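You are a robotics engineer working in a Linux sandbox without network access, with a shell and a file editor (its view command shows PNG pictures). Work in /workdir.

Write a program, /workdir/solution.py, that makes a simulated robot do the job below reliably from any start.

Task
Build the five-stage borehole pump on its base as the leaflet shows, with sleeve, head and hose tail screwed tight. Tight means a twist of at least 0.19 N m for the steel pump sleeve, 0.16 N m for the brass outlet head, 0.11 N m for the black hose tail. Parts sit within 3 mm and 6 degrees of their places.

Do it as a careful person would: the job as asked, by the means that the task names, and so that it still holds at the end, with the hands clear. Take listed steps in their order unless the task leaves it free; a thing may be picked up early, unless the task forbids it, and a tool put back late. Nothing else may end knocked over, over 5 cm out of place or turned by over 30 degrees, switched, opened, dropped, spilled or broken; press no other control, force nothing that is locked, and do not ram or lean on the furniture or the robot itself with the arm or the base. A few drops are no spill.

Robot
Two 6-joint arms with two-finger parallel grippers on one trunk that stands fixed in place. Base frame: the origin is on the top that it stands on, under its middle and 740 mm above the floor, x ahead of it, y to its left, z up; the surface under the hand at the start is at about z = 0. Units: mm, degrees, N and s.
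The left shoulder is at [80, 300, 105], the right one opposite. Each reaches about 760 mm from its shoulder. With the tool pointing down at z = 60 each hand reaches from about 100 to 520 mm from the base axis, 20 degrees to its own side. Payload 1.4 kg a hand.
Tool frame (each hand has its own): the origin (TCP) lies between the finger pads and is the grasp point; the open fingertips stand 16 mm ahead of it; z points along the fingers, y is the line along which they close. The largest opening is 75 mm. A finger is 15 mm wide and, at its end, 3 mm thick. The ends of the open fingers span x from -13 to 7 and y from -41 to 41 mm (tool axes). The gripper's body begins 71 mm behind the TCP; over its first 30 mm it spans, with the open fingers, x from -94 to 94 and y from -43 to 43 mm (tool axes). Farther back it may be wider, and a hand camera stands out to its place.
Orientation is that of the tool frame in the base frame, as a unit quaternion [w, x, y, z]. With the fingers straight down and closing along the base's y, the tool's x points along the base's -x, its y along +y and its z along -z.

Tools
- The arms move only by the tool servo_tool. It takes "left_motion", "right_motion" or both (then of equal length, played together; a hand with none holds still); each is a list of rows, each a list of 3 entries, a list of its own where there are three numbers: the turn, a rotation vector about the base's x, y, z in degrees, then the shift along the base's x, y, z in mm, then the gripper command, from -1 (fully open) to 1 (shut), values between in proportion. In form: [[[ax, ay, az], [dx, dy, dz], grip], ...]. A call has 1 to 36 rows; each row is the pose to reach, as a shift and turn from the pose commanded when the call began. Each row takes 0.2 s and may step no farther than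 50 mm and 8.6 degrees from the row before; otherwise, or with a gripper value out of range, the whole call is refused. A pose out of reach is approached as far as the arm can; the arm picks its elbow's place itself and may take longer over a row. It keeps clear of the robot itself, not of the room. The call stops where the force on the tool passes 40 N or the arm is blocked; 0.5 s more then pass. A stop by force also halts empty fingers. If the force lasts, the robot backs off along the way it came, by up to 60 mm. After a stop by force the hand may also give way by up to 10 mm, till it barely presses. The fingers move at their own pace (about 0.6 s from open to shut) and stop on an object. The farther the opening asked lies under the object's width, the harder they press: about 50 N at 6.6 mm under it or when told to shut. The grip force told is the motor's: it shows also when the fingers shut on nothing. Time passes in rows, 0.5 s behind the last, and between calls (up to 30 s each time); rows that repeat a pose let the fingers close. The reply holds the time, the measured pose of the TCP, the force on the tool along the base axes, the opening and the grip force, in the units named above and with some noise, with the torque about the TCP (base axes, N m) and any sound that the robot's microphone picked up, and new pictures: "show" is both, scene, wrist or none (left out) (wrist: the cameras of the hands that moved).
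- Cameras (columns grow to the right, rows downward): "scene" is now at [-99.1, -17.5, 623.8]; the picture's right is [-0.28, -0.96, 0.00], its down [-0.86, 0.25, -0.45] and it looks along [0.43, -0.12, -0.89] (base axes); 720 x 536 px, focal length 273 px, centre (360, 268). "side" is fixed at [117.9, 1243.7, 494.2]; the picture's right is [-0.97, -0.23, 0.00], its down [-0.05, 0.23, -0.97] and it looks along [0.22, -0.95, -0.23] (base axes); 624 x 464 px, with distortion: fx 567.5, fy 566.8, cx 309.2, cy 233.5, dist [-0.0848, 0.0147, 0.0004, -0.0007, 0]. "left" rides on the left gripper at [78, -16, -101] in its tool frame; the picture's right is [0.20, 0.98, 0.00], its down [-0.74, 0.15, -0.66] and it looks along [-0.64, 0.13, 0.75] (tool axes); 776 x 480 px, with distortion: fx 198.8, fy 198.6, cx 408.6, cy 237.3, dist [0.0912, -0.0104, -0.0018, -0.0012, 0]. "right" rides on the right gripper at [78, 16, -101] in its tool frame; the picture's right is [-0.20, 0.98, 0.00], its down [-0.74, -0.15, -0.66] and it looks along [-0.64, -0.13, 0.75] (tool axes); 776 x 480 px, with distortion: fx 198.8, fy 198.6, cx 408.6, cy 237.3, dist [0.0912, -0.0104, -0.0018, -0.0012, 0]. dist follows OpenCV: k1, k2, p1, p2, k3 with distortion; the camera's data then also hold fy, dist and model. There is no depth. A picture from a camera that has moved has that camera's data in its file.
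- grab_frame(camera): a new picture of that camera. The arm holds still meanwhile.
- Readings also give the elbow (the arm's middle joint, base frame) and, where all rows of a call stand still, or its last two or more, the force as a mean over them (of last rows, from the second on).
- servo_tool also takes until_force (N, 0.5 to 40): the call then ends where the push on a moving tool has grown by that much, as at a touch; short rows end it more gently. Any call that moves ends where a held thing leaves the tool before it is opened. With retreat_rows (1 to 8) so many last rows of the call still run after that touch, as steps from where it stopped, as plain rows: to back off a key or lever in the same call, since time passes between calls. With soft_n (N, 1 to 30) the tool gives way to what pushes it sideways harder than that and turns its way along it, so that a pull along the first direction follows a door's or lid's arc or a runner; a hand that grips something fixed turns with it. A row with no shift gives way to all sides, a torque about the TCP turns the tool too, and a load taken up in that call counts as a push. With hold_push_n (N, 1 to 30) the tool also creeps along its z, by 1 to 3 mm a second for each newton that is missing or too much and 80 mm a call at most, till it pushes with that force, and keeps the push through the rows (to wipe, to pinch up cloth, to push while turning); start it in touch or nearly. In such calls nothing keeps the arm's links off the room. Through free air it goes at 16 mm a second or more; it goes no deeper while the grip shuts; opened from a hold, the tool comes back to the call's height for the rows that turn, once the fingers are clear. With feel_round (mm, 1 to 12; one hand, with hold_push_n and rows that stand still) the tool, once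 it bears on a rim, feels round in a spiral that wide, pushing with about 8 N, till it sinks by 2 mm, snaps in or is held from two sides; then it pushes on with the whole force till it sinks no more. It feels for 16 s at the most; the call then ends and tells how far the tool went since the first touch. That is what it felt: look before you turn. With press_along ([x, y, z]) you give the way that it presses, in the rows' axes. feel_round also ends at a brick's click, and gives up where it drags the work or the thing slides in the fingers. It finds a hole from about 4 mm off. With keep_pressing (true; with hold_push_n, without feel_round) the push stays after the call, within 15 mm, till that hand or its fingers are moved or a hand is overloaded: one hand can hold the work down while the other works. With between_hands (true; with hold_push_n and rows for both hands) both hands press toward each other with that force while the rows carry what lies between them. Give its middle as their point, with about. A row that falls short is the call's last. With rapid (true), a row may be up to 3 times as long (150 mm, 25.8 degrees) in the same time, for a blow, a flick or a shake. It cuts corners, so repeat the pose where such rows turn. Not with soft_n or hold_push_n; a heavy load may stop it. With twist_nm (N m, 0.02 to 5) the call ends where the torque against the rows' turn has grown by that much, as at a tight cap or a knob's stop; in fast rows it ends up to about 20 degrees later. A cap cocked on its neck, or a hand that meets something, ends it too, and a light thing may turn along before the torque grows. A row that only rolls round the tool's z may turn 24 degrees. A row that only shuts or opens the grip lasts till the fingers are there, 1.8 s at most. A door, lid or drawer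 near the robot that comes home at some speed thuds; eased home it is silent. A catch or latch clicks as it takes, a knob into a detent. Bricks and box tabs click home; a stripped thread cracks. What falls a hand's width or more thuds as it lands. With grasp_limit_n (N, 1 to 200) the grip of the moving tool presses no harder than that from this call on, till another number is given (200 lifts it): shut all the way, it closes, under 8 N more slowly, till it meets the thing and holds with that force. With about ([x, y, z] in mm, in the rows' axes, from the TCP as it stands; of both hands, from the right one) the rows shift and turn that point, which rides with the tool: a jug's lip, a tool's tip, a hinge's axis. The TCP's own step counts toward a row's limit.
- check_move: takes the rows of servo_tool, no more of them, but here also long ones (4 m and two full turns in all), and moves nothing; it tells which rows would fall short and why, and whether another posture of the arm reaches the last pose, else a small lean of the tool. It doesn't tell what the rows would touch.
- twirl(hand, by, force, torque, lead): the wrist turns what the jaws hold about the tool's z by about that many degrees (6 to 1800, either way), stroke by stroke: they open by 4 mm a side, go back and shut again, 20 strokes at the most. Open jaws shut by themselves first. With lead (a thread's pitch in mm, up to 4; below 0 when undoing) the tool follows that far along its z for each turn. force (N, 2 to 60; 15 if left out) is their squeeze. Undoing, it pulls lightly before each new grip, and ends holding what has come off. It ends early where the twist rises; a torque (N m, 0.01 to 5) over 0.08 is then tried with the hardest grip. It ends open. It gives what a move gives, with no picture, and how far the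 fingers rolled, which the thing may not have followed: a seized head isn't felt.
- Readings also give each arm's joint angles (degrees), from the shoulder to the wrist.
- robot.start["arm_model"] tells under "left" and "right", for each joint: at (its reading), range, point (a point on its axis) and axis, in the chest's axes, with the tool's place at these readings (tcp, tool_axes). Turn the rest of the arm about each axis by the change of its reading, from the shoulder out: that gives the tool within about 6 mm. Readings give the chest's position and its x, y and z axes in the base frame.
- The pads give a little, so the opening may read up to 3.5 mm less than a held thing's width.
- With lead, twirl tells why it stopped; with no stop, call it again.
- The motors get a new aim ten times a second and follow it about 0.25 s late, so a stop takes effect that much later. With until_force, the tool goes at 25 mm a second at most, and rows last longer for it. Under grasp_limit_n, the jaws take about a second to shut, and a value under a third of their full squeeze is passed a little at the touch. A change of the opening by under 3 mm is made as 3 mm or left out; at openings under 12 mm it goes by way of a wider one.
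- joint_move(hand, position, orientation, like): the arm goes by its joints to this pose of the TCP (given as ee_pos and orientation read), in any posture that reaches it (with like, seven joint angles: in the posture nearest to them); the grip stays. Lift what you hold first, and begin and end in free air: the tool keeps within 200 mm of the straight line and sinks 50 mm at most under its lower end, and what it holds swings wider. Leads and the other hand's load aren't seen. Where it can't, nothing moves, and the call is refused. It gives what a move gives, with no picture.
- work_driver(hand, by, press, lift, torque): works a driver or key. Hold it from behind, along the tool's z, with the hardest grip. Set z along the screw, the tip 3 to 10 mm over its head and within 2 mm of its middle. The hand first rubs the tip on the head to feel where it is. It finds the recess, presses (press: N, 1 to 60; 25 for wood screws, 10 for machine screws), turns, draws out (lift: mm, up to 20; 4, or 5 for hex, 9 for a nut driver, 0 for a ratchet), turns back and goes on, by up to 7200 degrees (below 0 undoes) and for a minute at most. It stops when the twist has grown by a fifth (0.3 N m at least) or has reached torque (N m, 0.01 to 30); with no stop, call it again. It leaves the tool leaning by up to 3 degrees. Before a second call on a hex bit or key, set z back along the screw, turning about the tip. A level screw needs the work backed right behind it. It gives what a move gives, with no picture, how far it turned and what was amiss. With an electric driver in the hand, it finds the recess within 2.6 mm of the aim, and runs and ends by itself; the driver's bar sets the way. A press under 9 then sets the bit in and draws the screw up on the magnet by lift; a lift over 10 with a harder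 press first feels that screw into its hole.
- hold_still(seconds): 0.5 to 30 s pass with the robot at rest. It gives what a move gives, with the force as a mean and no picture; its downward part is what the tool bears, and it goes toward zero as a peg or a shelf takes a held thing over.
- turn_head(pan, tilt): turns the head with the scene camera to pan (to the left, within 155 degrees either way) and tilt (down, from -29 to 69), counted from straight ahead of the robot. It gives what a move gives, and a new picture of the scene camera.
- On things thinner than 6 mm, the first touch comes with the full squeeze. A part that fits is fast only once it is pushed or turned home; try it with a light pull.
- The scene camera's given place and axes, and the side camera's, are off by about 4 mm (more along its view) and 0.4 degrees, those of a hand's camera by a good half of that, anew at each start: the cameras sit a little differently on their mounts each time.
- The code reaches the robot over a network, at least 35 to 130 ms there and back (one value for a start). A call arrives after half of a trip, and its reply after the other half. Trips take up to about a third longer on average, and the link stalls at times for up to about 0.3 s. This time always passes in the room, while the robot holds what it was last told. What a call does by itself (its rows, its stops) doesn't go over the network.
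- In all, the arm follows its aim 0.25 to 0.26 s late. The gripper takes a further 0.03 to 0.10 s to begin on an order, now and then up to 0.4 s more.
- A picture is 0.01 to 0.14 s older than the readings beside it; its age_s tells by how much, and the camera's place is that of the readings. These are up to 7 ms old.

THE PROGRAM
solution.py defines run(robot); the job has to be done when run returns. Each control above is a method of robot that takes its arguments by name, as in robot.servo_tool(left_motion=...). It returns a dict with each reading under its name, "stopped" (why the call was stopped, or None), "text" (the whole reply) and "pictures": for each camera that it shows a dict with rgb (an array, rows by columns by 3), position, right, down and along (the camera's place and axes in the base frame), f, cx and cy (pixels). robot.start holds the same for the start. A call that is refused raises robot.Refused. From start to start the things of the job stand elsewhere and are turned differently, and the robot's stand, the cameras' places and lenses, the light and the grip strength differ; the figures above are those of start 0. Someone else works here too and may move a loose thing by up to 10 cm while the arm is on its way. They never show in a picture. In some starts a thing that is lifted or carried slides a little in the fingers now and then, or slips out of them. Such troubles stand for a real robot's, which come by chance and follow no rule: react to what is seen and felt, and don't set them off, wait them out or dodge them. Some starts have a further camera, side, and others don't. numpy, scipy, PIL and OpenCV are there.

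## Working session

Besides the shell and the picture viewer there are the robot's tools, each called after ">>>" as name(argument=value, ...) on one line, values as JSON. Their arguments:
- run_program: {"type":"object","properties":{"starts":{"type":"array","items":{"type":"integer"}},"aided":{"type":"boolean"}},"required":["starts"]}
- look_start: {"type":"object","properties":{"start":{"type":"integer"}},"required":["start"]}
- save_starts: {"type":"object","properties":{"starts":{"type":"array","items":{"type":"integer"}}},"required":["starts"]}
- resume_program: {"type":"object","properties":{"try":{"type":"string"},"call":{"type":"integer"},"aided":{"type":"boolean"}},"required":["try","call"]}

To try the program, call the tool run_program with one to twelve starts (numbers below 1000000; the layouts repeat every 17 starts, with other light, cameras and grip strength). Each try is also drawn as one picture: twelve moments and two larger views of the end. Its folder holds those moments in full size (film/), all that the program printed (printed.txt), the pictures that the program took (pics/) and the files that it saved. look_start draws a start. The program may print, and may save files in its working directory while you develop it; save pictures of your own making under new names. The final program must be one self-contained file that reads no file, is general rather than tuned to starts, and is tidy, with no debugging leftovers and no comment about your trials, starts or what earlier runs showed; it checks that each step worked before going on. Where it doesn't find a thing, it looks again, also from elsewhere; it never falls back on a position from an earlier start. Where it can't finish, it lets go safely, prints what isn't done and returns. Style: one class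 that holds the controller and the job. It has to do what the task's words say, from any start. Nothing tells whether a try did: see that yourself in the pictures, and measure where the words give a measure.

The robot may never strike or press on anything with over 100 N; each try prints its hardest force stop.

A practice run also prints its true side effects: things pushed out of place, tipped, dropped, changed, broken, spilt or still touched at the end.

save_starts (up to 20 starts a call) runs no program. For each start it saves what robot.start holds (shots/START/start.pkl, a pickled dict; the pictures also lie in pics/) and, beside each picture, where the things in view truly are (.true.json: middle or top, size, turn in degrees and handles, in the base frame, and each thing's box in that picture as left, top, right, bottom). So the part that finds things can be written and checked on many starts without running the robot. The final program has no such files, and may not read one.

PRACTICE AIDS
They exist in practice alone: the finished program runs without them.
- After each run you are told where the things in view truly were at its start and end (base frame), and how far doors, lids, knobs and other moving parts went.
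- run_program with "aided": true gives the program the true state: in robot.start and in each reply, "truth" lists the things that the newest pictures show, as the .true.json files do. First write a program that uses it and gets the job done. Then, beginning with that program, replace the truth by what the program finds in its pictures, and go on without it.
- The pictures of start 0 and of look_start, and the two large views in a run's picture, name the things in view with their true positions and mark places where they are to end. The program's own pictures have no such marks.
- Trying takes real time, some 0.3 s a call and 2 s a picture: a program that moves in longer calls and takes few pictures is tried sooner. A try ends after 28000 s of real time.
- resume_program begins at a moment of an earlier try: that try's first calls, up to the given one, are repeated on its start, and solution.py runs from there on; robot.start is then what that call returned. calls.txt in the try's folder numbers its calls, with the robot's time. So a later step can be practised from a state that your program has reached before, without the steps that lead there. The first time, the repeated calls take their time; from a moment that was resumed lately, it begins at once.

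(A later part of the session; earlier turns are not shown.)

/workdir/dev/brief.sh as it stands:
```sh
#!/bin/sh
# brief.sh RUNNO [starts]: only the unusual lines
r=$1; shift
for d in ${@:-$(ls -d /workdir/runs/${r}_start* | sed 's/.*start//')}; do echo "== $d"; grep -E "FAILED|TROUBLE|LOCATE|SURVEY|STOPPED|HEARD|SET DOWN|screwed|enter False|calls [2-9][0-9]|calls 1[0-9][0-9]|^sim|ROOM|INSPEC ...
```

View /workdir/pics/a.png

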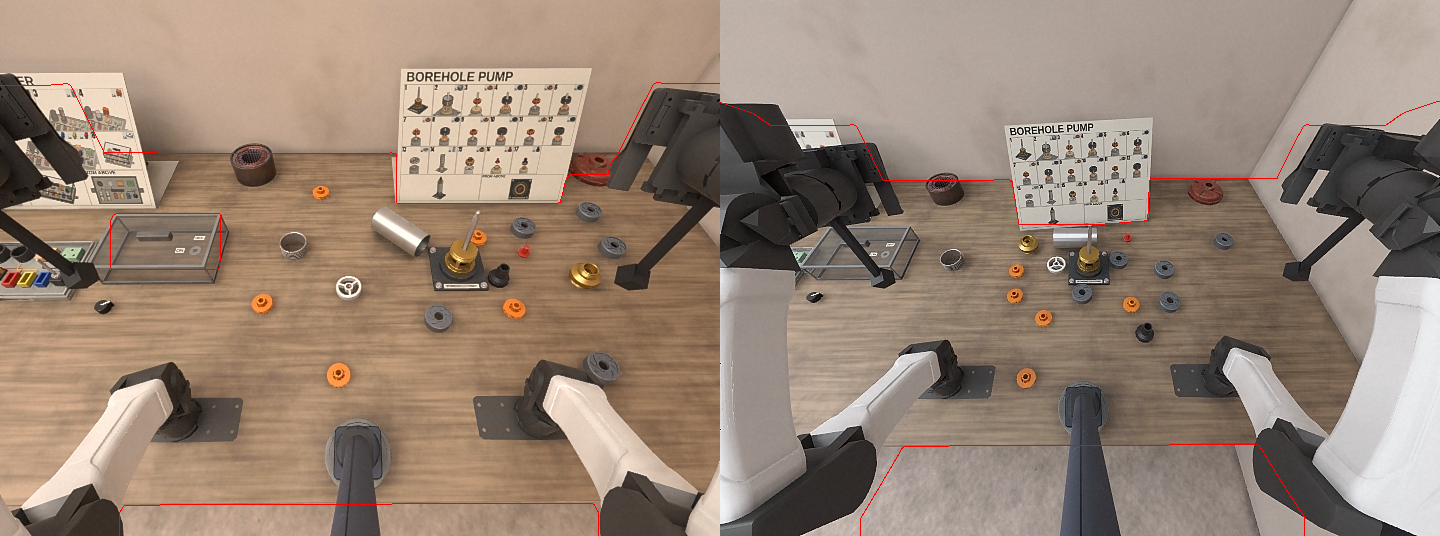

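>>> run_program(starts=[343,346,347,348,349,351,352,353,354,355,356,344], aided=false)

```text
start 343: the program ran to its end; ended at 1851 s after 960 calls; force stops 0; side effects: none; picture: runs/030_start343/film.png
truly, at the start (base frame, mm): strainer ring middle [345.0, 435.0, 15.0], turned -51.0 degrees; orange stage impeller middle [180.0, 3.0, 9.0], turned 101.0 degrees; grey diffuser middle [480.0, -197.0, 10.0], turned 80.0 degrees; orange stage impeller middle [274.0, 155.0, 9.0], turned -3.0 degrees; grey diffuser middle [384.0, -242.0, 10.0], turned -163.0 degrees; orange stage impeller middle [515.0, 158.0, 9.0], turned 142.0 degrees; grey diffuser middle [223.0, -110.0, 10.0], turned -56.0 degrees; orange stage impeller middle [523.0, 239.0, 9.0], turned -172.0 degrees; grey diffuser middle [482.0, -464.0, 10.0], turned 4.0 degrees; orange stage impeller middle [490.0, 65.0, 9.0], turned 157.0 degrees; grey diffuser middle [510.0, -314.0, 10.0], turned -106.0 degrees; white bearing spider middle [620.0, 324.0, 6.0], turned 96.0 degrees; red check valve middle [347.0, -316.0, 13.0], turned -41.0 degrees; steel pump sleeve middle [323.0, 277.0, 30.0], turned -140.0 degrees; brass outlet head middle [479.0, -89.0, 19.0], turned 168.0 degrees; black hose tail middle [259.0, -405.0, 23.0], turned -79.0 degrees
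truly, at the end (base frame, mm): strainer ring middle [370.0, -20.0, 47.0], turned -129.0 degrees; orange stage impeller middle [370.0, -20.0, 100.0], turned 92.0 degrees; grey diffuser middle [371.0, -20.0, 81.0], turned 112.0 degrees; orange stage impeller middle [370.0, -20.0, 138.0], turned -30.0 degrees; grey diffuser middle [370.0, -20.0, 119.0], turned -149.0 degrees; orange stage impeller middle [370.0, -20.0, 119.0], turned 149.0 degrees; grey diffuser middle [371.0, -20.0, 100.0], turned -84.0 degrees; orange stage impeller middle [370.0, -20.0, 157.0], turned 150.0 degrees; grey diffuser middle [371.0, -19.0, 138.0], turned 68.0 degrees; orange stage impeller middle [370.0, -20.0, 81.0], turned 149.0 degrees; grey diffuser middle [370.0, -19.0, 157.0], turned -64.0 degrees; white bearing spider middle [370.0, -20.0, 173.0], turned 51.0 degrees; red check valve middle [370.0, -21.0, 221.0], turned 2.0 degrees; steel pump sleeve middle [370.0, -20.0, 126.0], turned 131.0 degrees; brass outlet head middle [370.0, -20.0, 201.0], turned -174.0 degrees; black hose tail middle [370.0, -20.0, 232.0], turned 12.0 degrees

start 346: the program ran to its end; ended at 3532 s after 1432 calls; force stops 0; side effects: none; picture: runs/030_start346/film.png
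truly, at the start (base frame, mm): strainer ring middle [505.0, 234.0, 15.0], turned 92.0 degrees; orange stage impeller middle [425.0, 181.0, 9.0], turned 169.0 degrees; grey diffuser middle [142.0, -190.0, 10.0], turned 176.0 degrees; orange stage impeller middle [392.0, 275.0, 9.0], turned 174.0 degrees; grey diffuser middle [372.0, -285.0, 10.0], turned -152.0 degrees; orange stage impeller middle [519.0, -144.0, 9.0], turned 62.0 degrees; grey diffuser middle [247.0, -90.0, 10.0], turned -58.0 degrees; orange stage impeller middle [500.0, 8.0, 9.0], turned -127.0 degrees; grey diffuser middle [332.0, -486.0, 10.0], turned 158.0 degrees; orange stage impeller middle [322.0, 332.0, 9.0], turned 52.0 degrees; grey diffuser middle [207.0, -272.0, 10.0], turned 5.0 degrees; white bearing spider middle [128.0, -40.0, 6.0], turned 113.0 degrees; red check valve middle [325.0, -375.0, 13.0], turned -155.0 degrees; steel pump sleeve middle [163.0, 170.0, 30.0], turned -122.0 degrees; brass outlet head middle [345.0, -176.0, 19.0], turned -147.0 degrees; black hose tail middle [457.0, -229.0, 23.0], turned 8.0 degrees
truly, at the end (base frame, mm): strainer ring middle [371.0, -70.0, 47.0], turned 46.0 degrees; orange stage impeller middle [370.0, -70.0, 157.0], turned 150.0 degrees; grey diffuser middle [371.0, -71.0, 157.0], turned -92.0 degrees; orange stage impeller middle [370.0, -70.0, 119.0], turned 156.0 degrees; grey diffuser middle [370.0, -71.0, 119.0], turned -79.0 degrees; orange stage impeller middle [370.0, -70.0, 100.0], turned 94.0 degrees; grey diffuser middle [370.0, -70.0, 100.0], turned -54.0 degrees; orange stage impeller middle [370.0, -70.0, 81.0], turned -150.0 degrees; grey diffuser middle [370.0, -69.0, 81.0], turned -108.0 degrees; orange stage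 impeller middle [370.0, -70.0, 138.0], turned 30.0 degrees; grey diffuser middle [370.0, -71.0, 138.0], turned 51.0 degrees; white bearing spider middle [384.0, -82.0, 173.0], turned 174.0 degrees; red check valve middle [325.0, -375.0, 13.0], turned -155.0 degrees; steel pump sleeve middle [423.0, 342.0, 64.0], turned -131.0 degrees; brass outlet head middle [433.0, -339.0, 19.0], turned 154.0 degrees; black hose tail middle [457.0, -229.0, 23.0], turned 8.0 degrees

start 347: the program ran to its end; ended at 1804 s after 890 calls; force stops 0; side effects: none; picture: runs/030_start347/film.png
truly, at the start (base frame, mm): strainer ring middle [365.0, 261.0, 15.0], turned -34.0 degrees; orange stage impeller middle [332.0, 140.0, 9.0], turned 7.0 degrees; grey diffuser middle [194.0, -76.0, 10.0], turned 73.0 degrees; orange stage impeller middle [164.0, 181.0, 9.0], turned 42.0 degrees; grey diffuser middle [205.0, 63.0, 10.0], turned 47.0 degrees; orange stage impeller middle [365.0, 60.0, 9.0], turned -170.0 degrees; grey diffuser middle [333.0, -249.0, 10.0], turned 26.0 degrees; orange stage impeller middle [459.0, 177.0, 9.0], turned -86.0 degrees; grey diffuser middle [207.0, -229.0, 10.0], turned -165.0 degrees; orange stage impeller middle [370.0, 361.0, 9.0], turned -35.0 degrees; grey diffuser middle [426.0, -157.0, 10.0], turned -147.0 degrees; white bearing spider middle [196.0, 269.0, 6.0], turned 21.0 degrees; red check valve middle [422.0, -310.0, 13.0], turned -142.0 degrees; steel pump sleeve middle [465.0, 19.0, 30.0], turned -69.0 degrees; brass outlet head middle [673.0, -295.0, 19.0], turned -102.0 degrees; black hose tail middle [387.0, -464.0, 23.0], turned 124.0 degrees
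truly, at the end (base frame, mm): strainer ring middle [370.0, -19.0, 47.0], turned -65.0 degrees; orange stage impeller middle [370.0, -20.0, 81.0], turned 31.0 degrees; grey diffuser middle [370.0, -21.0, 100.0], turned 98.0 degrees; orange stage impeller middle [370.0, -20.0, 138.0], turned 28.0 degrees; grey diffuser middle [370.0, -21.0, 138.0], turned 54.0 degrees; orange stage impeller middle [370.0, -20.0, 157.0], turned -90.0 degrees; grey diffuser middle [370.0, -20.0, 119.0], turned 38.0 degrees; orange stage impeller middle [370.0, -20.0, 119.0], turned -90.0 degrees; grey diffuser middle [369.0, -20.0, 157.0], turned -131.0 degrees; orange stage impeller middle [370.0, -20.0, 100.0], turned -90.0 degrees; grey diffuser middle [370.0, -21.0, 81.0], turned -125.0 degrees; white bearing spider middle [370.0, -20.0, 173.0], turned -18.0 degrees; red check valve middle [370.0, -20.0, 221.0], turned -97.0 degrees; steel pump sleeve middle [370.0, -20.0, 126.0], turned -148.0 degrees; brass outlet head middle [370.0, -20.0, 201.0], turned -100.0 degrees; black hose tail middle [370.0, -20.0, 232.0], turned -164.0 degrees

start 348: the program ran to its end; ended at 2628 s after 1189 calls; force stops 0; side effects: none; picture: runs/030_start348/film.png
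truly, at the start (base frame, mm): strainer ring middle [211.0, 340.0, 15.0], turned -90.0 degrees; orange stage impeller middle [342.0, -165.0, 9.0], turned -31.0 degrees; grey diffuser middle [242.0, 132.0, 10.0], turned 103.0 degrees; orange stage impeller middle [252.0, -112.0, 9.0], turned -167.0 degrees; grey diffuser middle [439.0, -388.0, 10.0], turned 63.0 degrees; orange stage impeller middle [575.0, 315.0, 9.0], turned 64.0 degrees; grey diffuser middle [198.0, 32.0, 10.0], turned 115.0 degrees; orange stage impeller middle [335.0, 215.0, 9.0], turned 107.0 degrees; grey diffuser middle [345.0, -248.0, 10.0], turned 4.0 degrees; orange stage impeller middle [292.0, 281.0, 9.0], turned -5.0 degrees; grey diffuser middle [237.0, -341.0, 10.0], turned 164.0 degrees; white bearing spider middle [437.0, 226.0, 6.0], turned -87.0 degrees; red check valve middle [539.0, -31.0, 13.0], turned 103.0 degrees; steel pump sleeve middle [418.0, 75.0, 30.0], turned -15.0 degrees; brass outlet head middle [465.0, -81.0, 19.0], turned 176.0 degrees; black hose tail middle [472.0, -191.0, 23.0], turned 105.0 degrees
truly, at the end (base frame, mm): strainer ring middle [370.0, -20.0, 47.0], turned 136.0 degrees; orange stage impeller middle [370.0, -20.0, 81.0], turned -30.0 degrees; grey diffuser middle [370.0, -21.0, 138.0], turned 80.0 degrees; orange stage impeller middle [370.0, -20.0, 119.0], turned -145.0 degrees; grey diffuser middle [370.0, -21.0, 119.0], turned 122.0 degrees; orange stage impeller middle [370.0, -20.0, 157.0], turned 30.0 degrees; grey diffuser middle [370.0, -20.0, 100.0], turned 137.0 degrees; orange stage impeller middle [370.0, -20.0, 100.0], turned 92.0 degrees; grey diffuser middle [370.0, -20.0, 81.0], turned 45.0 degrees; orange stage impeller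 middle [370.0, -20.0, 138.0], turned -30.0 degrees; grey diffuser middle [370.0, -21.0, 157.0], turned -118.0 degrees; white bearing spider middle [370.0, -20.0, 173.0], turned -86.0 degrees; steel pump sleeve middle [370.0, -20.0, 126.0], turned -161.0 degrees; brass outlet head middle [370.0, -20.0, 201.0], turned 168.0 degrees; black hose tail middle [370.0, -20.0, 232.0], turned 127.0 degrees; clear starter cover middle [410.0, 630.0, 40.0], turned -90.0 degrees

start 349: the program ran to its end; ended at 1725 s after 855 calls; force stops 0; side effects: none; picture: runs/030_start349/film.png
truly, at the start (base frame, mm): strainer ring middle [618.0, 269.0, 15.0], turned -60.0 degrees; orange stage impeller middle [477.0, -48.0, 9.0], turned -66.0 degrees; grey diffuser middle [262.0, -165.0, 10.0], turned 61.0 degrees; orange stage impeller middle [274.0, 169.0, 9.0], turned 164.0 degrees; grey diffuser middle [557.0, -349.0, 10.0], turned 153.0 degrees; orange stage impeller middle [495.0, 91.0, 9.0], turned -87.0 degrees; grey diffuser middle [455.0, -160.0, 10.0], turned -43.0 degrees; orange stage impeller middle [310.0, 361.0, 9.0], turned 9.0 degrees; grey diffuser middle [301.0, -307.0, 10.0], turned -82.0 degrees; orange stage impeller middle [325.0, 275.0, 9.0], turned -96.0 degrees; grey diffuser middle [505.0, -441.0, 10.0], turned 35.0 degrees; white bearing spider middle [452.0, 226.0, 6.0], turned 90.0 degrees; red check valve middle [371.0, -261.0, 13.0], turned 129.0 degrees; steel pump sleeve middle [185.0, -8.0, 30.0], turned -44.0 degrees; brass outlet head middle [188.0, -254.0, 19.0], turned -101.0 degrees; black hose tail middle [478.0, -330.0, 23.0], turned 11.0 degrees
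truly, at the end (base frame, mm): strainer ring middle [370.0, -21.0, 47.0], turned -52.0 degrees; grey diffuser middle [370.0, -20.0, 157.0], turned 103.0 degrees; orange stage impeller middle [370.0, -20.0, 157.0], turned 150.0 degrees; grey diffuser middle [369.0, -19.0, 119.0], turned -154.0 degrees; grey diffuser middle [370.0, -20.0, 81.0], turned -31.0 degrees; orange stage impeller middle [370.0, -20.0, 119.0], turned -33.0 degrees; grey diffuser middle [369.0, -20.0, 138.0], turned -70.0 degrees; orange stage impeller middle [370.0, -20.0, 138.0], turned -150.0 degrees; grey diffuser middle [369.0, -19.0, 100.0], turned 98.0 degrees; white bearing spider middle [370.0, -20.0, 173.0], turned 54.0 degrees; red check valve middle [370.0, -21.0, 221.0], turned 162.0 degrees; steel pump sleeve middle [370.0, -20.0, 126.0], turned 115.0 degrees; brass outlet head middle [370.0, -20.0, 201.0], turned -27.0 degrees; black hose tail middle [370.0, -20.0, 232.0], turned 53.0 degrees

start 351: the program ran to its end; ended at 1892 s after 904 calls; force stops 0; side effects: none; picture: runs/030_start351/film.png
truly, at the start (base frame, mm): strainer ring middle [488.0, 121.0, 15.0], turned -11.0 degrees; orange stage impeller middle [156.0, 13.0, 9.0], turned -5.0 degrees; grey diffuser middle [363.0, -165.0, 10.0], turned -115.0 degrees; orange stage impeller middle [270.0, 297.0, 9.0], turned -92.0 degrees; grey diffuser middle [196.0, -305.0, 10.0], turned -163.0 degrees; orange stage impeller middle [590.0, 291.0, 9.0], turned 19.0 degrees; grey diffuser middle [521.0, -350.0, 10.0], turned 84.0 degrees; orange stage impeller middle [392.0, 164.0, 9.0], turned 18.0 degrees; grey diffuser middle [249.0, -76.0, 10.0], turned 179.0 degrees; orange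 stage impeller middle [220.0, 149.0, 9.0], turned 12.0 degrees; grey diffuser middle [467.0, -435.0, 10.0], turned -157.0 degrees; white bearing spider middle [291.0, 64.0, 6.0], turned 34.0 degrees; red check valve middle [145.0, -129.0, 13.0], turned 0.0 degrees; steel pump sleeve middle [438.0, 312.0, 30.0], turned 124.0 degrees; brass outlet head middle [333.0, -285.0, 19.0], turned 140.0 degrees; black hose tail middle [500.0, -144.0, 23.0], turned -62.0 degrees
truly, at the end (base frame, mm): strainer ring middle [370.0, -20.0, 47.0], turned -37.0 degrees; orange stage impeller middle [370.0, -20.0, 100.0], turned 31.0 degrees; grey diffuser middle [370.0, -20.0, 81.0], turned -91.0 degrees; orange stage impeller middle [370.0, -20.0, 119.0], turned -150.0 degrees; grey diffuser middle [370.0, -19.0, 157.0], turned -79.0 degrees; orange stage impeller middle [370.0, -20.0, 157.0], turned -30.0 degrees; grey diffuser middle [370.0, -19.0, 138.0], turned 116.0 degrees; orange stage impeller middle [370.0, -20.0, 81.0], turned 36.0 degrees; grey diffuser middle [370.0, -19.0, 100.0], turned 161.0 degrees; grey diffuser middle [370.0, -19.0, 119.0], turned -95.0 degrees; white bearing spider middle [370.0, -20.0, 173.0], turned 28.0 degrees; red check valve middle [369.0, -20.0, 221.0], turned 34.0 degrees; steel pump sleeve middle [370.0, -20.0, 126.0], turned 134.0 degrees; brass outlet head middle [370.0, -20.0, 201.0], turned -178.0 degrees; black hose tail middle [370.0, -20.0, 232.0], turned -40.0 degrees

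start 352: the program ran to its end; ended at 2421 s after 1155 calls; force stops 0; side effects: none; picture: runs/030_start352/film.png
truly, at the start (base frame, mm): strainer ring middle [474.0, 415.0, 15.0], turned -58.0 degrees; orange stage impeller middle [317.0, 91.0, 9.0], turned -126.0 degrees; grey diffuser middle [239.0, 23.0, 10.0], turned 88.0 degrees; orange stage impeller middle [75.0, 148.0, 9.0], turned 161.0 degrees; grey diffuser middle [430.0, -120.0, 10.0], turned -35.0 degrees; orange stage impeller middle [223.0, 126.0, 9.0], turned -43.0 degrees; grey diffuser middle [334.0, -373.0, 10.0], turned 20.0 degrees; orange stage impeller middle [587.0, 333.0, 9.0], turned -87.0 degrees; grey diffuser middle [226.0, -170.0, 10.0], turned -175.0 degrees; orange stage impeller middle [310.0, 267.0, 9.0], turned -20.0 degrees; grey diffuser middle [251.0, -359.0, 10.0], turned 104.0 degrees; white bearing spider middle [400.0, 294.0, 6.0], turned 17.0 degrees; red check valve middle [559.0, -280.0, 13.0], turned -30.0 degrees; steel pump sleeve middle [198.0, 365.0, 30.0], turned 145.0 degrees; brass outlet head middle [284.0, -69.0, 19.0], turned 103.0 degrees; black hose tail middle [283.0, -258.0, 23.0], turned 69.0 degrees
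truly, at the end (base frame, mm): strainer ring middle [370.0, -20.0, 47.0], turned -108.0 degrees; grey diffuser middle [369.0, -20.0, 119.0], turned 100.0 degrees; orange stage impeller middle [370.0, -20.0, 119.0], turned 89.0 degrees; grey diffuser middle [369.0, -20.0, 81.0], turned -62.0 degrees; orange stage impeller middle [370.0, -20.0, 100.0], turned -91.0 degrees; grey diffuser middle [369.0, -20.0, 100.0], turned 82.0 degrees; orange stage impeller middle [370.0, -20.0, 157.0], turned -90.0 degrees; grey diffuser middle [369.0, -20.0, 138.0], turned -152.0 degrees; orange stage impeller middle [370.0, -20.0, 138.0], turned -30.0 degrees; grey diffuser middle [370.0, -19.0, 157.0], turned -169.0 degrees; white bearing spider middle [370.0, -20.0, 173.0], turned -47.0 degrees; red check valve middle [370.0, -21.0, 221.0], turned 11.0 degrees; steel pump sleeve middle [370.0, -20.0, 126.0], turned -168.0 degrees; brass outlet head middle [370.0, -20.0, 201.0], turned 104.0 degrees; black hose tail middle [370.0, -20.0, 232.0], turned 130.0 degrees

start 353: the program ran to its end; ended at 1953 s after 946 calls; force stops 0; side effects: none; picture: runs/030_start353/film.png
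truly, at the start (base frame, mm): strainer ring middle [556.0, 288.0, 15.0], turned 163.0 degrees; orange stage impeller middle [179.0, 251.0, 9.0], turned -101.0 degrees; grey diffuser middle [366.0, -206.0, 10.0], turned -85.0 degrees; orange stage impeller middle [333.0, 430.0, 9.0], turned -9.0 degrees; grey diffuser middle [470.0, -413.0, 10.0], turned -14.0 degrees; orange stage impeller middle [281.0, -84.0, 9.0], turned -81.0 degrees; grey diffuser middle [529.0, -272.0, 10.0], turned 118.0 degrees; orange stage impeller middle [326.0, 138.0, 9.0], turned -67.0 degrees; grey diffuser middle [463.0, -117.0, 10.0], turned 111.0 degrees; orange stage impeller middle [289.0, 49.0, 9.0], turned -142.0 degrees; grey diffuser middle [195.0, -304.0, 10.0], turned -157.0 degrees; white bearing spider middle [456.0, 150.0, 6.0], turned 7.0 degrees; red check valve middle [374.0, -100.0, 13.0], turned 115.0 degrees; steel pump sleeve middle [135.0, 89.0, 30.0], turned 33.0 degrees; brass outlet head middle [154.0, -28.0, 19.0], turned 59.0 degrees; black hose tail middle [340.0, -421.0, 23.0], turned -91.0 degrees
truly, at the end (base frame, mm): strainer ring middle [370.0, -20.0, 47.0], turned 152.0 degrees; orange stage impeller middle [370.0, -20.0, 138.0], turned -150.0 degrees; grey diffuser middle [370.0, -19.0, 100.0], turned -62.0 degrees; orange stage impeller middle [370.0, -20.0, 119.0], turned -90.0 degrees; grey diffuser middle [370.0, -19.0, 119.0], turned 49.0 degrees; orange stage impeller middle [370.0, -20.0, 81.0], turned -89.0 degrees; grey diffuser middle [370.0, -19.0, 138.0], turned 168.0 degrees; orange stage impeller middle [370.0, -20.0, 157.0], turned -87.0 degrees; grey diffuser middle [370.0, -19.0, 157.0], turned -50.0 degrees; white bearing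 spider middle [370.0, -20.0, 173.0], turned -14.0 degrees; red check valve middle [371.0, -20.0, 221.0], turned 66.0 degrees; steel pump sleeve middle [370.0, -20.0, 126.0], turned 142.0 degrees; brass outlet head middle [370.0, -20.0, 201.0], turned 82.0 degrees; black hose tail middle [370.0, -20.0, 232.0], turned -20.0 degrees

start 354: the program ran to its end; ended at 1774 s after 872 calls; force stops 0; side effects: none; picture: runs/030_start354/film.png
truly, at the start (base frame, mm): strainer ring middle [457.0, 166.0, 15.0], turned 90.0 degrees; orange stage impeller middle [211.0, 325.0, 9.0], turned -129.0 degrees; grey diffuser middle [234.0, 86.0, 10.0], turned -146.0 degrees; orange stage impeller middle [501.0, 333.0, 9.0], turned -77.0 degrees; grey diffuser middle [201.0, -158.0, 10.0], turned -100.0 degrees; orange stage impeller middle [381.0, 290.0, 9.0], turned 156.0 degrees; grey diffuser middle [364.0, -203.0, 10.0], turned -123.0 degrees; orange stage impeller middle [295.0, 309.0, 9.0], turned 132.0 degrees; grey diffuser middle [362.0, -322.0, 10.0], turned -85.0 degrees; orange stage impeller middle [240.0, 195.0, 9.0], turned 11.0 degrees; grey diffuser middle [403.0, -106.0, 10.0], turned 69.0 degrees; white bearing spider middle [590.0, 279.0, 6.0], turned 169.0 degrees; red check valve middle [436.0, 53.0, 13.0], turned -134.0 degrees; steel pump sleeve middle [229.0, -48.0, 30.0], turned 166.0 degrees; brass outlet head middle [338.0, -427.0, 19.0], turned 43.0 degrees; black hose tail middle [586.0, -323.0, 23.0], turned 129.0 degrees
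truly, at the end (base frame, mm): strainer ring middle [370.0, -21.0, 47.0], turned 68.0 degrees; orange stage impeller middle [370.0, -20.0, 157.0], turned 90.0 degrees; grey diffuser middle [370.0, -20.0, 138.0], turned -132.0 degrees; orange stage impeller middle [370.0, -20.0, 119.0], turned -150.0 degrees; grey diffuser middle [370.0, -21.0, 157.0], turned -161.0 degrees; orange stage impeller middle [370.0, -20.0, 81.0], turned 90.0 degrees; grey diffuser middle [371.0, -20.0, 100.0], turned -101.0 degrees; orange stage impeller middle [370.0, -20.0, 100.0], turned 88.0 degrees; grey diffuser middle [370.0, -20.0, 119.0], turned -43.0 degrees; orange stage impeller middle [370.0, -20.0, 138.0], turned -33.0 degrees; grey diffuser middle [370.0, -20.0, 81.0], turned 14.0 degrees; white bearing spider middle [370.0, -20.0, 173.0], turned 125.0 degrees; red check valve middle [369.0, -19.0, 221.0], turned -60.0 degrees; steel pump sleeve middle [370.0, -20.0, 126.0], turned -137.0 degrees; brass outlet head middle [370.0, -20.0, 201.0], turned 114.0 degrees; black hose tail middle [370.0, -20.0, 232.0], turned 142.0 degrees

start 355: the program ran to its end; ended at 2680 s after 1237 calls; force stops 0; side effects: none; picture: runs/030_start355/film.png
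truly, at the start (base frame, mm): strainer ring middle [427.0, 145.0, 15.0], turned -122.0 degrees; orange stage impeller middle [267.0, -319.0, 9.0], turned -136.0 degrees; grey diffuser middle [244.0, -159.0, 10.0], turned 33.0 degrees; orange stage impeller middle [132.0, 35.0, 9.0], turned 91.0 degrees; grey diffuser middle [142.0, -442.0, 10.0], turned 149.0 degrees; orange stage impeller middle [617.0, 96.0, 9.0], turned -175.0 degrees; grey diffuser middle [485.0, -396.0, 10.0], turned -70.0 degrees; orange stage impeller middle [458.0, -282.0, 9.0], turned -3.0 degrees; grey diffuser middle [536.0, -574.0, 10.0], turned 166.0 degrees; orange stage impeller middle [282.0, 196.0, 9.0], turned 58.0 degrees; grey diffuser middle [422.0, -583.0, 10.0], turned -37.0 degrees; white bearing spider middle [319.0, 19.0, 6.0], turned -170.0 degrees; red check valve middle [412.0, -380.0, 13.0], turned 158.0 degrees; steel pump sleeve middle [456.0, -98.0, 30.0], turned -133.0 degrees; brass outlet head middle [342.0, -488.0, 19.0], turned -75.0 degrees; black hose tail middle [341.0, -304.0, 23.0], turned -75.0 degrees
truly, at the end (base frame, mm): strainer ring middle [370.0, -219.0, 47.0], turned -159.0 degrees; orange stage impeller middle [370.0, -220.0, 100.0], turned -90.0 degrees; grey diffuser middle [370.0, -220.0, 100.0], turned -12.0 degrees; orange stage impeller middle [370.0, -220.0, 138.0], turned 30.0 degrees; orange stage impeller middle [370.0, -220.0, 157.0], turned 89.0 degrees; grey diffuser middle [370.0, -219.0, 81.0], turned -41.0 degrees; orange stage impeller middle [370.0, -220.0, 81.0], turned 30.0 degrees; grey diffuser middle [369.0, -220.0, 138.0], turned -151.0 degrees; orange stage impeller middle [370.0, -220.0, 119.0], turned 30.0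 degrees; grey diffuser middle [370.0, -220.0, 119.0], turned -6.0 degrees; white bearing spider middle [370.0, -220.0, 173.0], turned 151.0 degrees; red check valve middle [370.0, -220.0, 221.0], turned -179.0 degrees; steel pump sleeve middle [370.0, -220.0, 126.0], turned -171.0 degrees; brass outlet head middle [370.0, -220.0, 201.0], turned -27.0 degrees; black hose tail middle [370.0, -220.0, 232.0], turned -131.0 degrees; clear starter cover middle [410.0, 430.0, 40.0], turned -90.0 degrees

start 356: the program ran to its end; ended at 2463 s after 1167 calls; force stops 0; side effects: none; picture: runs/030_start356/film.png
truly, at the start (base frame, mm): strainer ring middle [482.0, 264.0, 15.0], turned 19.0 degrees; orange stage impeller middle [320.0, 3.0, 9.0], turned 88.0 degrees; grey diffuser middle [172.0, -177.0, 10.0], turned -89.0 degrees; orange stage impeller middle [275.0, -96.0, 9.0], turned -171.0 degrees; grey diffuser middle [375.0, -338.0, 10.0], turned 176.0 degrees; orange stage impeller middle [297.0, -213.0, 9.0], turned 79.0 degrees; grey diffuser middle [180.0, -23.0, 10.0], turned 135.0 degrees; orange stage impeller middle [493.0, -39.0, 9.0], turned -72.0 degrees; grey diffuser middle [399.0, -28.0, 10.0], turned -41.0 degrees; orange stage impeller middle [336.0, 116.0, 9.0], turned -126.0 degrees; grey diffuser middle [213.0, -371.0, 10.0], turned -88.0 degrees; white bearing spider middle [108.0, 85.0, 6.0], turned -9.0 degrees; red check valve middle [445.0, -123.0, 13.0], turned -34.0 degrees; steel pump sleeve middle [481.0, 130.0, 30.0], turned 121.0 degrees; brass outlet head middle [308.0, -542.0, 19.0], turned -176.0 degrees; black hose tail middle [491.0, -273.0, 23.0], turned -111.0 degrees
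truly, at the end (base frame, mm): strainer ring middle [370.0, -120.0, 47.0], turned 14.0 degrees; orange stage impeller middle [370.0, -120.0, 157.0], turned 91.0 degrees; grey diffuser middle [370.0, -120.0, 138.0], turned -47.0 degrees; orange stage impeller middle [370.0, -120.0, 119.0], turned -149.0 degrees; grey diffuser middle [370.0, -120.0, 119.0], turned -129.0 degrees; orange stage impeller middle [370.0, -120.0, 100.0], turned 90.0 degrees; grey diffuser middle [370.0, -120.0, 100.0], turned 110.0 degrees; orange stage impeller middle [370.0, -120.0, 81.0], turned -30.0 degrees; grey diffuser middle [370.0, -119.0, 81.0], turned 9.0 degrees; orange stage impeller middle [370.0, -120.0, 138.0], turned -151.0 degrees; grey diffuser middle [370.0, -121.0, 157.0], turned 35.0 degrees; white bearing spider middle [370.0, -121.0, 173.0], turned -86.0 degrees; red check valve middle [370.0, -120.0, 221.0], turned -60.0 degrees; steel pump sleeve middle [370.0, -120.0, 126.0], turned -132.0 degrees; brass outlet head middle [370.0, -120.0, 201.0], turned -107.0 degrees; black hose tail middle [370.0, -120.0, 232.0], turned -81.0 degrees

start 344: the program ran to its end; ended at 1746 s after 857 calls; force stops 0; side effects: none; picture: runs/030_start344/film.png
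truly, at the start (base frame, mm): strainer ring middle [409.0, 316.0, 15.0], turned -162.0 degrees; orange stage impeller middle [578.0, 189.0, 9.0], turned -116.0 degrees; grey diffuser middle [217.0, -202.0, 10.0], turned 84.0 degrees; orange stage impeller middle [180.0, 165.0, 9.0], turned 54.0 degrees; grey diffuser middle [273.0, -349.0, 10.0], turned 25.0 degrees; orange stage impeller middle [296.0, 116.0, 9.0], turned 118.0 degrees; grey diffuser middle [414.0, -220.0, 10.0], turned 155.0 degrees; orange stage impeller middle [374.0, 198.0, 9.0], turned -33.0 degrees; grey diffuser middle [473.0, -93.0, 10.0], turned 120.0 degrees; orange stage impeller middle [407.0, 126.0, 9.0], turned 164.0 degrees; grey diffuser middle [408.0, -475.0, 10.0], turned 143.0 degrees; white bearing spider middle [285.0, -21.0, 6.0], turned -96.0 degrees; steel pump sleeve middle [398.0, 28.0, 64.0], turned -76.0 degrees; brass outlet head middle [444.0, -318.0, 19.0], turned 27.0 degrees; black hose tail middle [497.0, -464.0, 23.0], turned -48.0 degrees; clear starter cover middle [410.0, 530.0, 40.0], turned -90.0 degrees
truly, at the end (base frame, mm): strainer ring middle [369.0, -120.0, 47.0], turned 140.0 degrees; orange stage impeller middle [370.0, -120.0, 138.0], turned -150.0 degrees; grey diffuser middle [370.0, -119.0, 157.0], turned 100.0 degrees; grey diffuser middle [370.0, -119.0, 119.0], turned 86.0 degrees; grey diffuser middle [370.0, -120.0, 81.0], turned 106.0 degrees; orange stage impeller middle [370.0, -120.0, 119.0], turned -33.0 degrees; grey diffuser middle [370.0, -119.0, 100.0], turned 161.0 degrees; orange stage impeller middle [370.0, -120.0, 157.0], turned 150.0 degrees; grey diffuser middle [370.0, -119.0, 138.0], turned -148.0 degrees; white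 bearing spider middle [370.0, -120.0, 173.0], turned -90.0 degrees; steel pump sleeve middle [370.0, -120.0, 126.0], turned -91.0 degrees; brass outlet head middle [370.0, -120.0, 201.0], turned 57.0 degrees; black hose tail middle [370.0, -120.0, 232.0], turned 2.0 degrees; clear starter cover middle [410.0, 530.0, 40.0], turned -90.0 degrees
```

```bash
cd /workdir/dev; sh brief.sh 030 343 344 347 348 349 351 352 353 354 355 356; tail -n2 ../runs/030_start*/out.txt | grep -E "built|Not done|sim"
```

```text
== 343
[200 355s]   enter False calls 84 rim 78.7 r [ 3.3  0.1 80.8] tilt [-1.3  0.1] F [-5.7  1.5 10.3] o 52.6
[200 355s] TROUBLE it doesn't find its way in
[207 369s]   draw_off True r [  1.   -0.9 193.3] tilt [-0.  0.] F [-2.  -0.5 -1.5] o 52.6
[213 384s]  SET DOWN diffuser [ 360. -450.   10.] t0 b0 s2.00
[456 891s]   LOCATE None None
[456 891s] PICK FAILED 74.8 
sim 1851 real 3372 cpu 459
== 344
sim 1746 real 3081 cpu 371
== 347
[117 263s]   LOCATE diffuser [ 430. -157.    7.] t1 b47 s0.47 None
[238 518s]   LOCATE diffuser [ 336. -248.    7.] t1 b34 s0.50 None
[561 1222s]   LOCATE head [ 676. -296.   18.] t1 b152 s0.49 None
[734 1530s]   LOCATE tail [ 387. -468.   21.] t0 b9 s0.50 None
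[780 1583s]   enter True calls 30 rim 218.0 r [ -0.1   0.1 212.1] tilt [ 0.4 -0.2] F [3.9 0.9 1.6] o 23.4
sim 1804 real 3210 cpu 418
== 348
[435 960s]   enter True calls 23 rim 177.3 l [ -0.2   0.2 166.1] tilt [-0.1  0. ] F [ 2.  -0.1  0.6] o 52.8
[620 1345s]   INSPECT [-0.5  0.2 -4.6  0.5  1.4] 3.0 
[635 1384s]  SET DOWN head [410. 400.  19.] t0 b0 s2.00
[635 1384s] ===== 13 head  REVERSED
[703 1590s]   unscrewed r [ 1.4  3.9 73.6] tilt [ 1.2 -0.2] F [ 1.3  3.8 -5.3] o 59.4
[709 1606s]   draw_off True r [ -1.8   0.2 198.7] tilt [-0.2 -0.5] F [-0.5 -0.3 -4.2] o 59.4
   STOPPED 712 stopped in row 5 (right hand): the arm was blocked; the commanded pose is now the measured one
[712 1636s] GLIDE FAILED set_down
[715 1641s]  SET DOWN sleeve [ 410. -400.   30.] t90 b56 s2.00
[715 1641s] ===== 11 spider DOUBT 
[721 1655s]   INSPECT [-0.  -0.2  0.1 -0.1  0.6] 3.0 
[726 1675s]   LOCATE None None
[726 1675s] PICK FAILED 75.0 
[730 1692s]   LOCATE None None
[730 1692s] PICK FAILED 75.0 
[734 1706s]  HAND SURVEY right 4
[735 1716s]  MAKE ROOM for sleeve [ 566. -196.   30.] t90 b90 s1.11 by None
[738 1723s]  HAND SURVEY right 4
[741 1738s]   LOCATE None None
[741 1738s] PICK FAILED 75.0 
[745 1751s]  HAND SURVEY right 4
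sim 2628 real 4438 cpu 598
== 349
[224 472s]   LOCATE diffuser [ 563. -341.   11.] t1 b22 s0.43 None
   STOPPED 410 stopped in row 5 (right hand): the held thing left the tool; the commanded pose is now the measured one
[410 867s] TROUBLE a part slipped out of the fingers
[416 884s]   LOCATE sleeve [193.   4.  30.] t91 b136 s0.61 None
sim 1725 real 3064 cpu 380
== 351
[344 751s]   LOWER FAILED 146.4 l [ -0.8  -1.9 154. ] tilt [-1.7  0.6] F [ 0.6 -0.1  2.9] o 15.5
[344 751s] TROUBLE it doesn't slide home
[349 762s]   draw_off True l [ -0.6   0.3 191.5] tilt [0.3 0.3] F [-1.9  1.2 -1. ] o 15.5
[355 776s]  SET DOWN impeller [190. -40.   9.] t0 b0 s2.00
[399 884s]  SET DOWN diffuser [ 390. -170.   10.] t0 b0 s2.00
sim 1892 real 3348 cpu 439
== 352
[569 1191s]   INSPECT [-0.7 -0.7 -5.  -0.2  2.1] 3.0 
[585 1227s]  SET DOWN head [ 400. -430.   19.] t0 b0 s2.00
[585 1227s] ===== 13 head  REVERSED
[648 1424s]   unscrewed r [ 4.4  7.5 74.6] tilt [ 0.5 -0.9] F [ 1.6  3.  -5.5] o 59.2
[654 1440s]   draw_off True r [ -1.6   0.3 190.3] tilt [ 0.8 -0.4] F [-1.1 -0.9 -5.1] o 59.2
[660 1461s] GLIDE FAILED set_down
[660 1461s]  SET DOWN sleeve [330. 160.  30.] t90 b-0 s2.00
[660 1461s] ===== 11 spider DOUBT 
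[666 1476s]   INSPECT [ -4.1  -1.7   9.   29.6 -14.2] 0.68 
[670 1497s]   LOCATE spider [379. -23. 181.] t33 b-127 s0.49 None
[672 1499s]   LOCATE spider [378. -25. 181.] t34 b-130 s0.48 None
[684 1523s]  SET DOWN spider [ 410. -200.    6.] t0 b0 s2.00
sim 2420 real 4188 cpu 481
== 353
[352 746s]   enter True calls 24 rim 135.7 r [  0.1  -0.6 132.3] tilt [-0.5 -0. ] F [-4.2 -0.2  7.8] o 52.4
[408 870s]  SET DOWN diffuser [ 410. -200.   10.] t0 b0 s2.00
[443 958s]   LOCATE None None
[443 958s] PICK FAILED 74.8 
[488 1067s]   enter True calls 29 rim 177.3 l [  0.   -1.  168.4] tilt [-0.9  0.2] F [3.4 0.4 0.3] o 52.4
[639 1370s]   screwed sleeve right 2.994444444444444
sim 1953 real 3523 cpu 477
== 354
sim 1774 real 3161 cpu 397
== 355
[335 709s]  SET DOWN impeller [190.  40.   9.] t0 b0 s2.00
[383 846s]  SET DOWN diffuser [190.  40.  10.] t0 b0 s2.00
[620 1350s]   INSPECT [-0.2  0.1 -5.6  0.5  0.9] 3.0 
[634 1381s]  SET DOWN head [190.  40.  19.] t0 b0 s2.00
[634 1381s] ===== 13 head  REVERSED
[698 1573s]   unscrewed r [-3.3 -1.7 72.7] tilt [ 1.9 -0.2] F [-0.6  3.1 -6. ] o 59.7
[704 1588s]   draw_off True r [ -2.9   0.6 187.6] tilt [ 1.2 -0.8] F [-1.4  0.3 -4.6] o 59.7
[710 1621s]  SET DOWN sleeve [370. 110.  30.] t90 b-19 s2.00
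[710 1621s] ===== 11 spider DOUBT 
[713 1632s]   INSPECT [-0.7 -0.6  0.5 -0.4 -0.4] 3.0 
[753 1733s]   LOWER FAILED 65.5 l [  1.8   1.2 104.9] tilt [-1.8  0.1] F [ 5.5  0.6 -1.5] o 59.3
[753 1733s] TROUBLE it doesn't slide home
[759 1745s]   draw_off True l [  1.9   3.6 187.1] tilt [0.1 0. ] F [-0.1  0.3 -3.7] o 59.3
[765 1765s]  SET DOWN sleeve [340. -30.  30.] t90 b-80 s2.00
sim 2679 real 4797 cpu 591
== 356
[458 977s] GLIDE FAILED back_off
[458 977s] GLIDE FAILED back_off
[458 977s] GLIDE FAILED back_off
[458 977s] GLIDE FAILED back_off
[573 1208s]  HAND SURVEY right 0
[576 1216s]  HAND SURVEY right 1
[579 1223s]  HAND SURVEY left 2
[582 1229s]  HAND SURVEY right 3
[613 1280s]   INSPECT [-0.2  0.1 -5.2  0.7  0.9] 3.0 
[628 1314s]  SET DOWN head [ 400. -430.   19.] t0 b0 s2.00
[628 1314s] ===== 13 head  REVERSED
[691 1502s]   unscrewed r [-2.5 -1.6 72.4] tilt [1.5 0.3] F [ 0.   3.4 -4.4] o 59.4
[697 1517s]   draw_off True r [ -3.2   0.5 189.5] tilt [ 1.3 -0.5] F [-1.2  0.1 -4.5] o 59.4
[703 1543s]  SET DOWN sleeve [320. 100.  30.] t90 b-3 s2.00
[703 1543s] ===== 11 spider DOUBT 
[709 1560s]   INSPECT [ 0.2 -0.8  0.1  0.1  0.7] 3.0 
[1008 2161s]  SET DOWN valve [280.  10.  13.] t0 b0 s2.00
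sim 2463 real 4221 cpu 497
The pump is built.
sim 1851 real 3372 cpu 459
The pump is built.
sim 1746 real 3081 cpu 371
Not done: fit the sleeve, fit the head, fit the valve, fit the tail (it doesn't find its way in).
sim 3532 real 7996 cpu 1624
The pump is built.
sim 1804 real 3210 cpu 418
The pump is built.
sim 2628 real 4438 cpu 598
The pump is built.
sim 1725 real 3064 cpu 380
The pump is built.
sim 1892 real 3348 cpu 439
The pump is built.
sim 2420 real 4188 cpu 481
The pump is built.
sim 1953 real 3523 cpu 477
The pump is built.
sim 1774 real 3161 cpu 397
The pump is built.
sim 2679 real 4797 cpu 591
The pump is built.
sim 2463 real 4221 cpu 497
```

```bash
cd /workdir/dev; grep -v "stroke" ../runs/030_start346/out.txt | sed -n '/===== 11/,$p' | cut -c1-170 | head -150
```

```text
[421 914s v150 f223] ===== 11 spider  
[424 928s v151 f223]  pick r h40 c28 spider [129. -37.   6.] t0 b0 s1.28
[442 975s v158 f234]   enter True calls 4 rim 177.3 r [  0.9   1.5 165.5] tilt [-0.3 -0.1] F [0.  1.4 3. ] o 52.2
[446 979s v160 f238]   inspect [-0.5  0.5  0.2 -0.2 -0.1] 3.0 
[446 979s v160 f238] ===== 12 sleeve  
[449 991s v161 f238]  pick l h60 c27 sleeve [162. 172.  30.] t90 b60 s1.49
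[467 1038s v168 f249]   enter True calls 4 rim 177.3 l [ -1.9   0.1 164.1] tilt [0.2 0. ] F [ 1.2  0.  -2.1] o 59.6
[475 1049s v170 f253]   inspect [-0.2 -0.1  1.1  0.2 -0.2] 3.0 
[475 1049s v170 f253] ===== 13 tighten  
[586 1275s v171 f254]   screwed sleeve right 3.0277777777777772
[586 1275s v171 f254] ===== 13 head  
[588 1280s v172 f254]  pick r h44 c27 head [ 347. -175.   19.] t0 b0 s1.59
[602 1304s v177 f261]    sight r [  1.9   1.5 201.1] tilt [-0.9 -0. ] F [ 1.7 -0.5 -1.4] o 59.4 
[605 1307s v179 f265]    sight r [  0.9   0.2 193.5] tilt [-0.6 -0. ] F [ 1.3  1.1 -2.4] o 59.4 
[608 1310s v181 f269]    sight r [  0.1   0.1 193. ] tilt [-0.3  0. ] F [-1.3  0.1 -5. ] o 59.4 
[611 1313s v183 f273]    sight r [  0.4  -0.  182.1] tilt [-0.1  0. ] F [ 1.4  0.3 -1.9] o 59.4 
[611 1313s v183 f273]   enter True calls 9 rim 187.5 r [  0.4  -0.  182.1] tilt [-0.1  0. ] F [ 1.4  0.3 -1.9] o 59.4
[615 1318s v185 f277]   inspect [ 0.3 -0.1 -5.3 -0.6  0.1] 3.0 
[621 1333s v187 f281]   INSPECT [ 0.1  0.3 -3.4  0.4  1.5] 3.0 
[623 1341s v187 f281]  pick r h44 c44 head [372. -68. 200.] t2 b-14 s3.00
[636 1369s v189 f283]  SET DOWN head [ 430. -340.   19.] t0 b0 s2.00
[636 1369s v189 f283] ===== 13 head  REVERSED
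[643 1383s v190 f284]    undo hold [-0.1 -0.  60.3] 59.4
[648 1399s v190 f284]    undo hold [ 0.2 -0.1 60.1] 59.5
[653 1415s v190 f284]    undo hold [-0.4  0.5 61.8] 59.5
[658 1432s v190 f284]    undo hold [ 0.5 -0.5 60.7] 59.5
[663 1448s v190 f284]    undo hold [ 0.6  0.1 61.3] 59.5
[669 1466s v190 f284]    undo hold [ 2.  -0.4 63.4] 59.5
[674 1482s v190 f284]    undo hold [ 0.1 -0.1 62.8] 59.5
[680 1499s v190 f284]    undo hold [ 0.9 -0.2 64.8] 59.4
[685 1516s v190 f284]    undo hold [ 0.1 -0.1 63.4] 59.5
[690 1532s v190 f284]    undo hold [ 0.6 -0.2 64.4] 59.4
[696 1550s v190 f284]    undo hold [ 1.6 -0.5 65.4] 59.5
[703 1568s v190 f284]    undo hold [ 0.1  0.1 65.4] 59.5
[704 1576s v190 f284]   unscrewed r [ 1.9  4.6 75. ] tilt [ 0.9 -0.9] F [ 1.7  4.  -5.3] o 59.6
[709 1591s v190 f284]   draw_off True r [ -2.9   1.  189.6] tilt [ 1.3 -0.7] F [-1.2  0.  -5.2] o 59.6
[716 1612s v191 f285]  SET DOWN sleeve [360. 120.  30.] t90 b-18 s2.00
[716 1612s v191 f285] ===== 11 spider DOUBT 
[721 1626s v193 f291]   INSPECT [ 2.3 -3.8  0.4  2.4 -2.3] 3.0 
[721 1626s v193 f291] ===== 12 sleeve  
[724 1640s v194 f291]  pick l h90 c40 sleeve [364. 121.  30.] t90 b160 s1.47
[809 1888s v238 f375]   enter False calls 69 rim 177.3 l [  0.1   2.4 177.2] tilt [-2.  -0.1] F [-0.9  0.1 -1.5] o 59.4
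[809 1888s v238 f375] TROUBLE it doesn't find its way in
[812 1895s v238 f375]   draw_off True l [ -0.3   1.4 192.1] tilt [0.1 0.1] F [ 0.1 -0.2 -4.2] o 59.4
[819 1912s v239 f376]  SET DOWN sleeve [420. 350.  30.] t90 b-100 s2.00
[820 1917s v239 f376] ===== 12 sleeve  
[821 1917s v240 f376]  pick l h60 c35 sleeve [427. 352.  30.] t90 b80 s1.71
[911 2162s v286 f464]   enter False calls 72 rim 177.3 l [  3.3   3.5 178.2] tilt [-2.1 -0.1] F [ 1.1 -0.3 -0.5] o 59.5
[911 2162s v286 f464] TROUBLE it doesn't find its way in
[914 2168s v286 f464]   draw_off True l [  0.4   2.6 192.9] tilt [ 0.1 -0.2] F [-2.   0.5 -4.3] o 59.5
[920 2182s v287 f465]  SET DOWN sleeve [400. 170.  64.] t0 b0 s2.00
[921 2186s v287 f465] ===== 12 sleeve  
[922 2186s v288 f465]  pick l h60 c22 sleeve [399. 167.  64.] t0 b0 s1.17
[1013 2410s v336 f557]   enter False calls 75 rim 177.3 l [  3.6   4.4 178.1] tilt [-2.2 -0.3] F [ 1.8  0.2 -0.3] o 59.4
[1013 2410s v336 f557] TROUBLE it doesn't find its way in
[1016 2417s v336 f557]   draw_off True l [  0.2   2.  194.3] tilt [-0.3 -0.3] F [-2.9  0.3 -5.4] o 59.4
[1022 2431s v337 f558]  SET DOWN sleeve [420. 350.  64.] t0 b0 s2.00
[1023 2434s v337 f558] ===== 12 sleeve  
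[1024 2434s v338 f558]  pick l h60 c22 sleeve [422. 344.  64.] t0 b0 s1.01
[1127 2712s v394 f666]   enter False calls 87 rim 177.3 l [  3.    2.1 177.9] tilt [-2.1 -0. ] F [ 1.8 -0.1  0.1] o 59.5
[1127 2712s v394 f666] TROUBLE it doesn't find its way in
[1130 2718s v394 f666]   draw_off True l [ -0.1   1.6 192.6] tilt [-0.  -0.3] F [-1.   0.8 -4.9] o 59.5
[1136 2733s v395 f667]  SET DOWN sleeve [410. 200.  64.] t0 b0 s2.00
[1137 2736s v395 f667] ===== 12 sleeve  
[1138 2736s v396 f667]  pick l h60 c22 sleeve [408. 196.  64.] t0 b0 s1.07
[1226 2944s v442 f755]   enter False calls 72 rim 177.3 l [  2.3   2.1 177.7] tilt [-2.1 -0. ] F [ 0.5 -0.   0.3] o 59.5
[1226 2944s v442 f755] TROUBLE it doesn't find its way in
[1229 2951s v442 f755]   draw_off True l [ -0.8   2.2 193.5] tilt [ 0.2 -0.2] F [-2.4  0.1 -3.6] o 59.5
[1235 2966s v443 f756]  SET DOWN sleeve [420. 350.  64.] t0 b0 s2.00
[1236 2970s v443 f756] ===== 12 sleeve  
[1237 2970s v444 f756]  pick l h60 c22 sleeve [422. 344.  64.] t0 b0 s1.01
[1331 3234s v494 f852]   enter False calls 78 rim 177.3 l [  3.1   2.5 178.7] tilt [-2.2 -0.2] F [ 1.2 -0.4 -0.1] o 59.5
[1331 3234s v494 f852] TROUBLE it doesn't find its way in
[1334 3241s v494 f852]   draw_off True l [  0.8   0.6 193.1] tilt [-0.1 -0. ] F [-1.8  0.3 -4.6] o 59.5
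[1340 3256s v495 f853]  SET DOWN sleeve [410. 200.  64.] t0 b0 s2.00
[1341 3260s v495 f853] ===== 12 sleeve  
[1342 3260s v496 f853]  pick l h60 c22 sleeve [408. 196.  64.] t0 b0 s1.10
[1422 3507s v537 f932]   enter False calls 66 rim 177.3 l [  3.2   1.9 177.3] tilt [-2.   0.1] F [ 1.1  0.  -1. ] o 59.6
[1422 3507s v537 f932] TROUBLE it doesn't find its way in
[1425 3513s v537 f932]   draw_off True l [  0.6   1.4 192.6] tilt [-0.1 -0.2] F [-1.7  0.3 -3.6] o 59.6
[1431 3528s v538 f933]  SET DOWN sleeve [420. 350.  64.] t0 b0 s2.00
Not done: fit the sleeve, fit the head, fit the valve, fit the tail (it doesn't find its way in).
sim 3532 real 7996 cpu 1624
```

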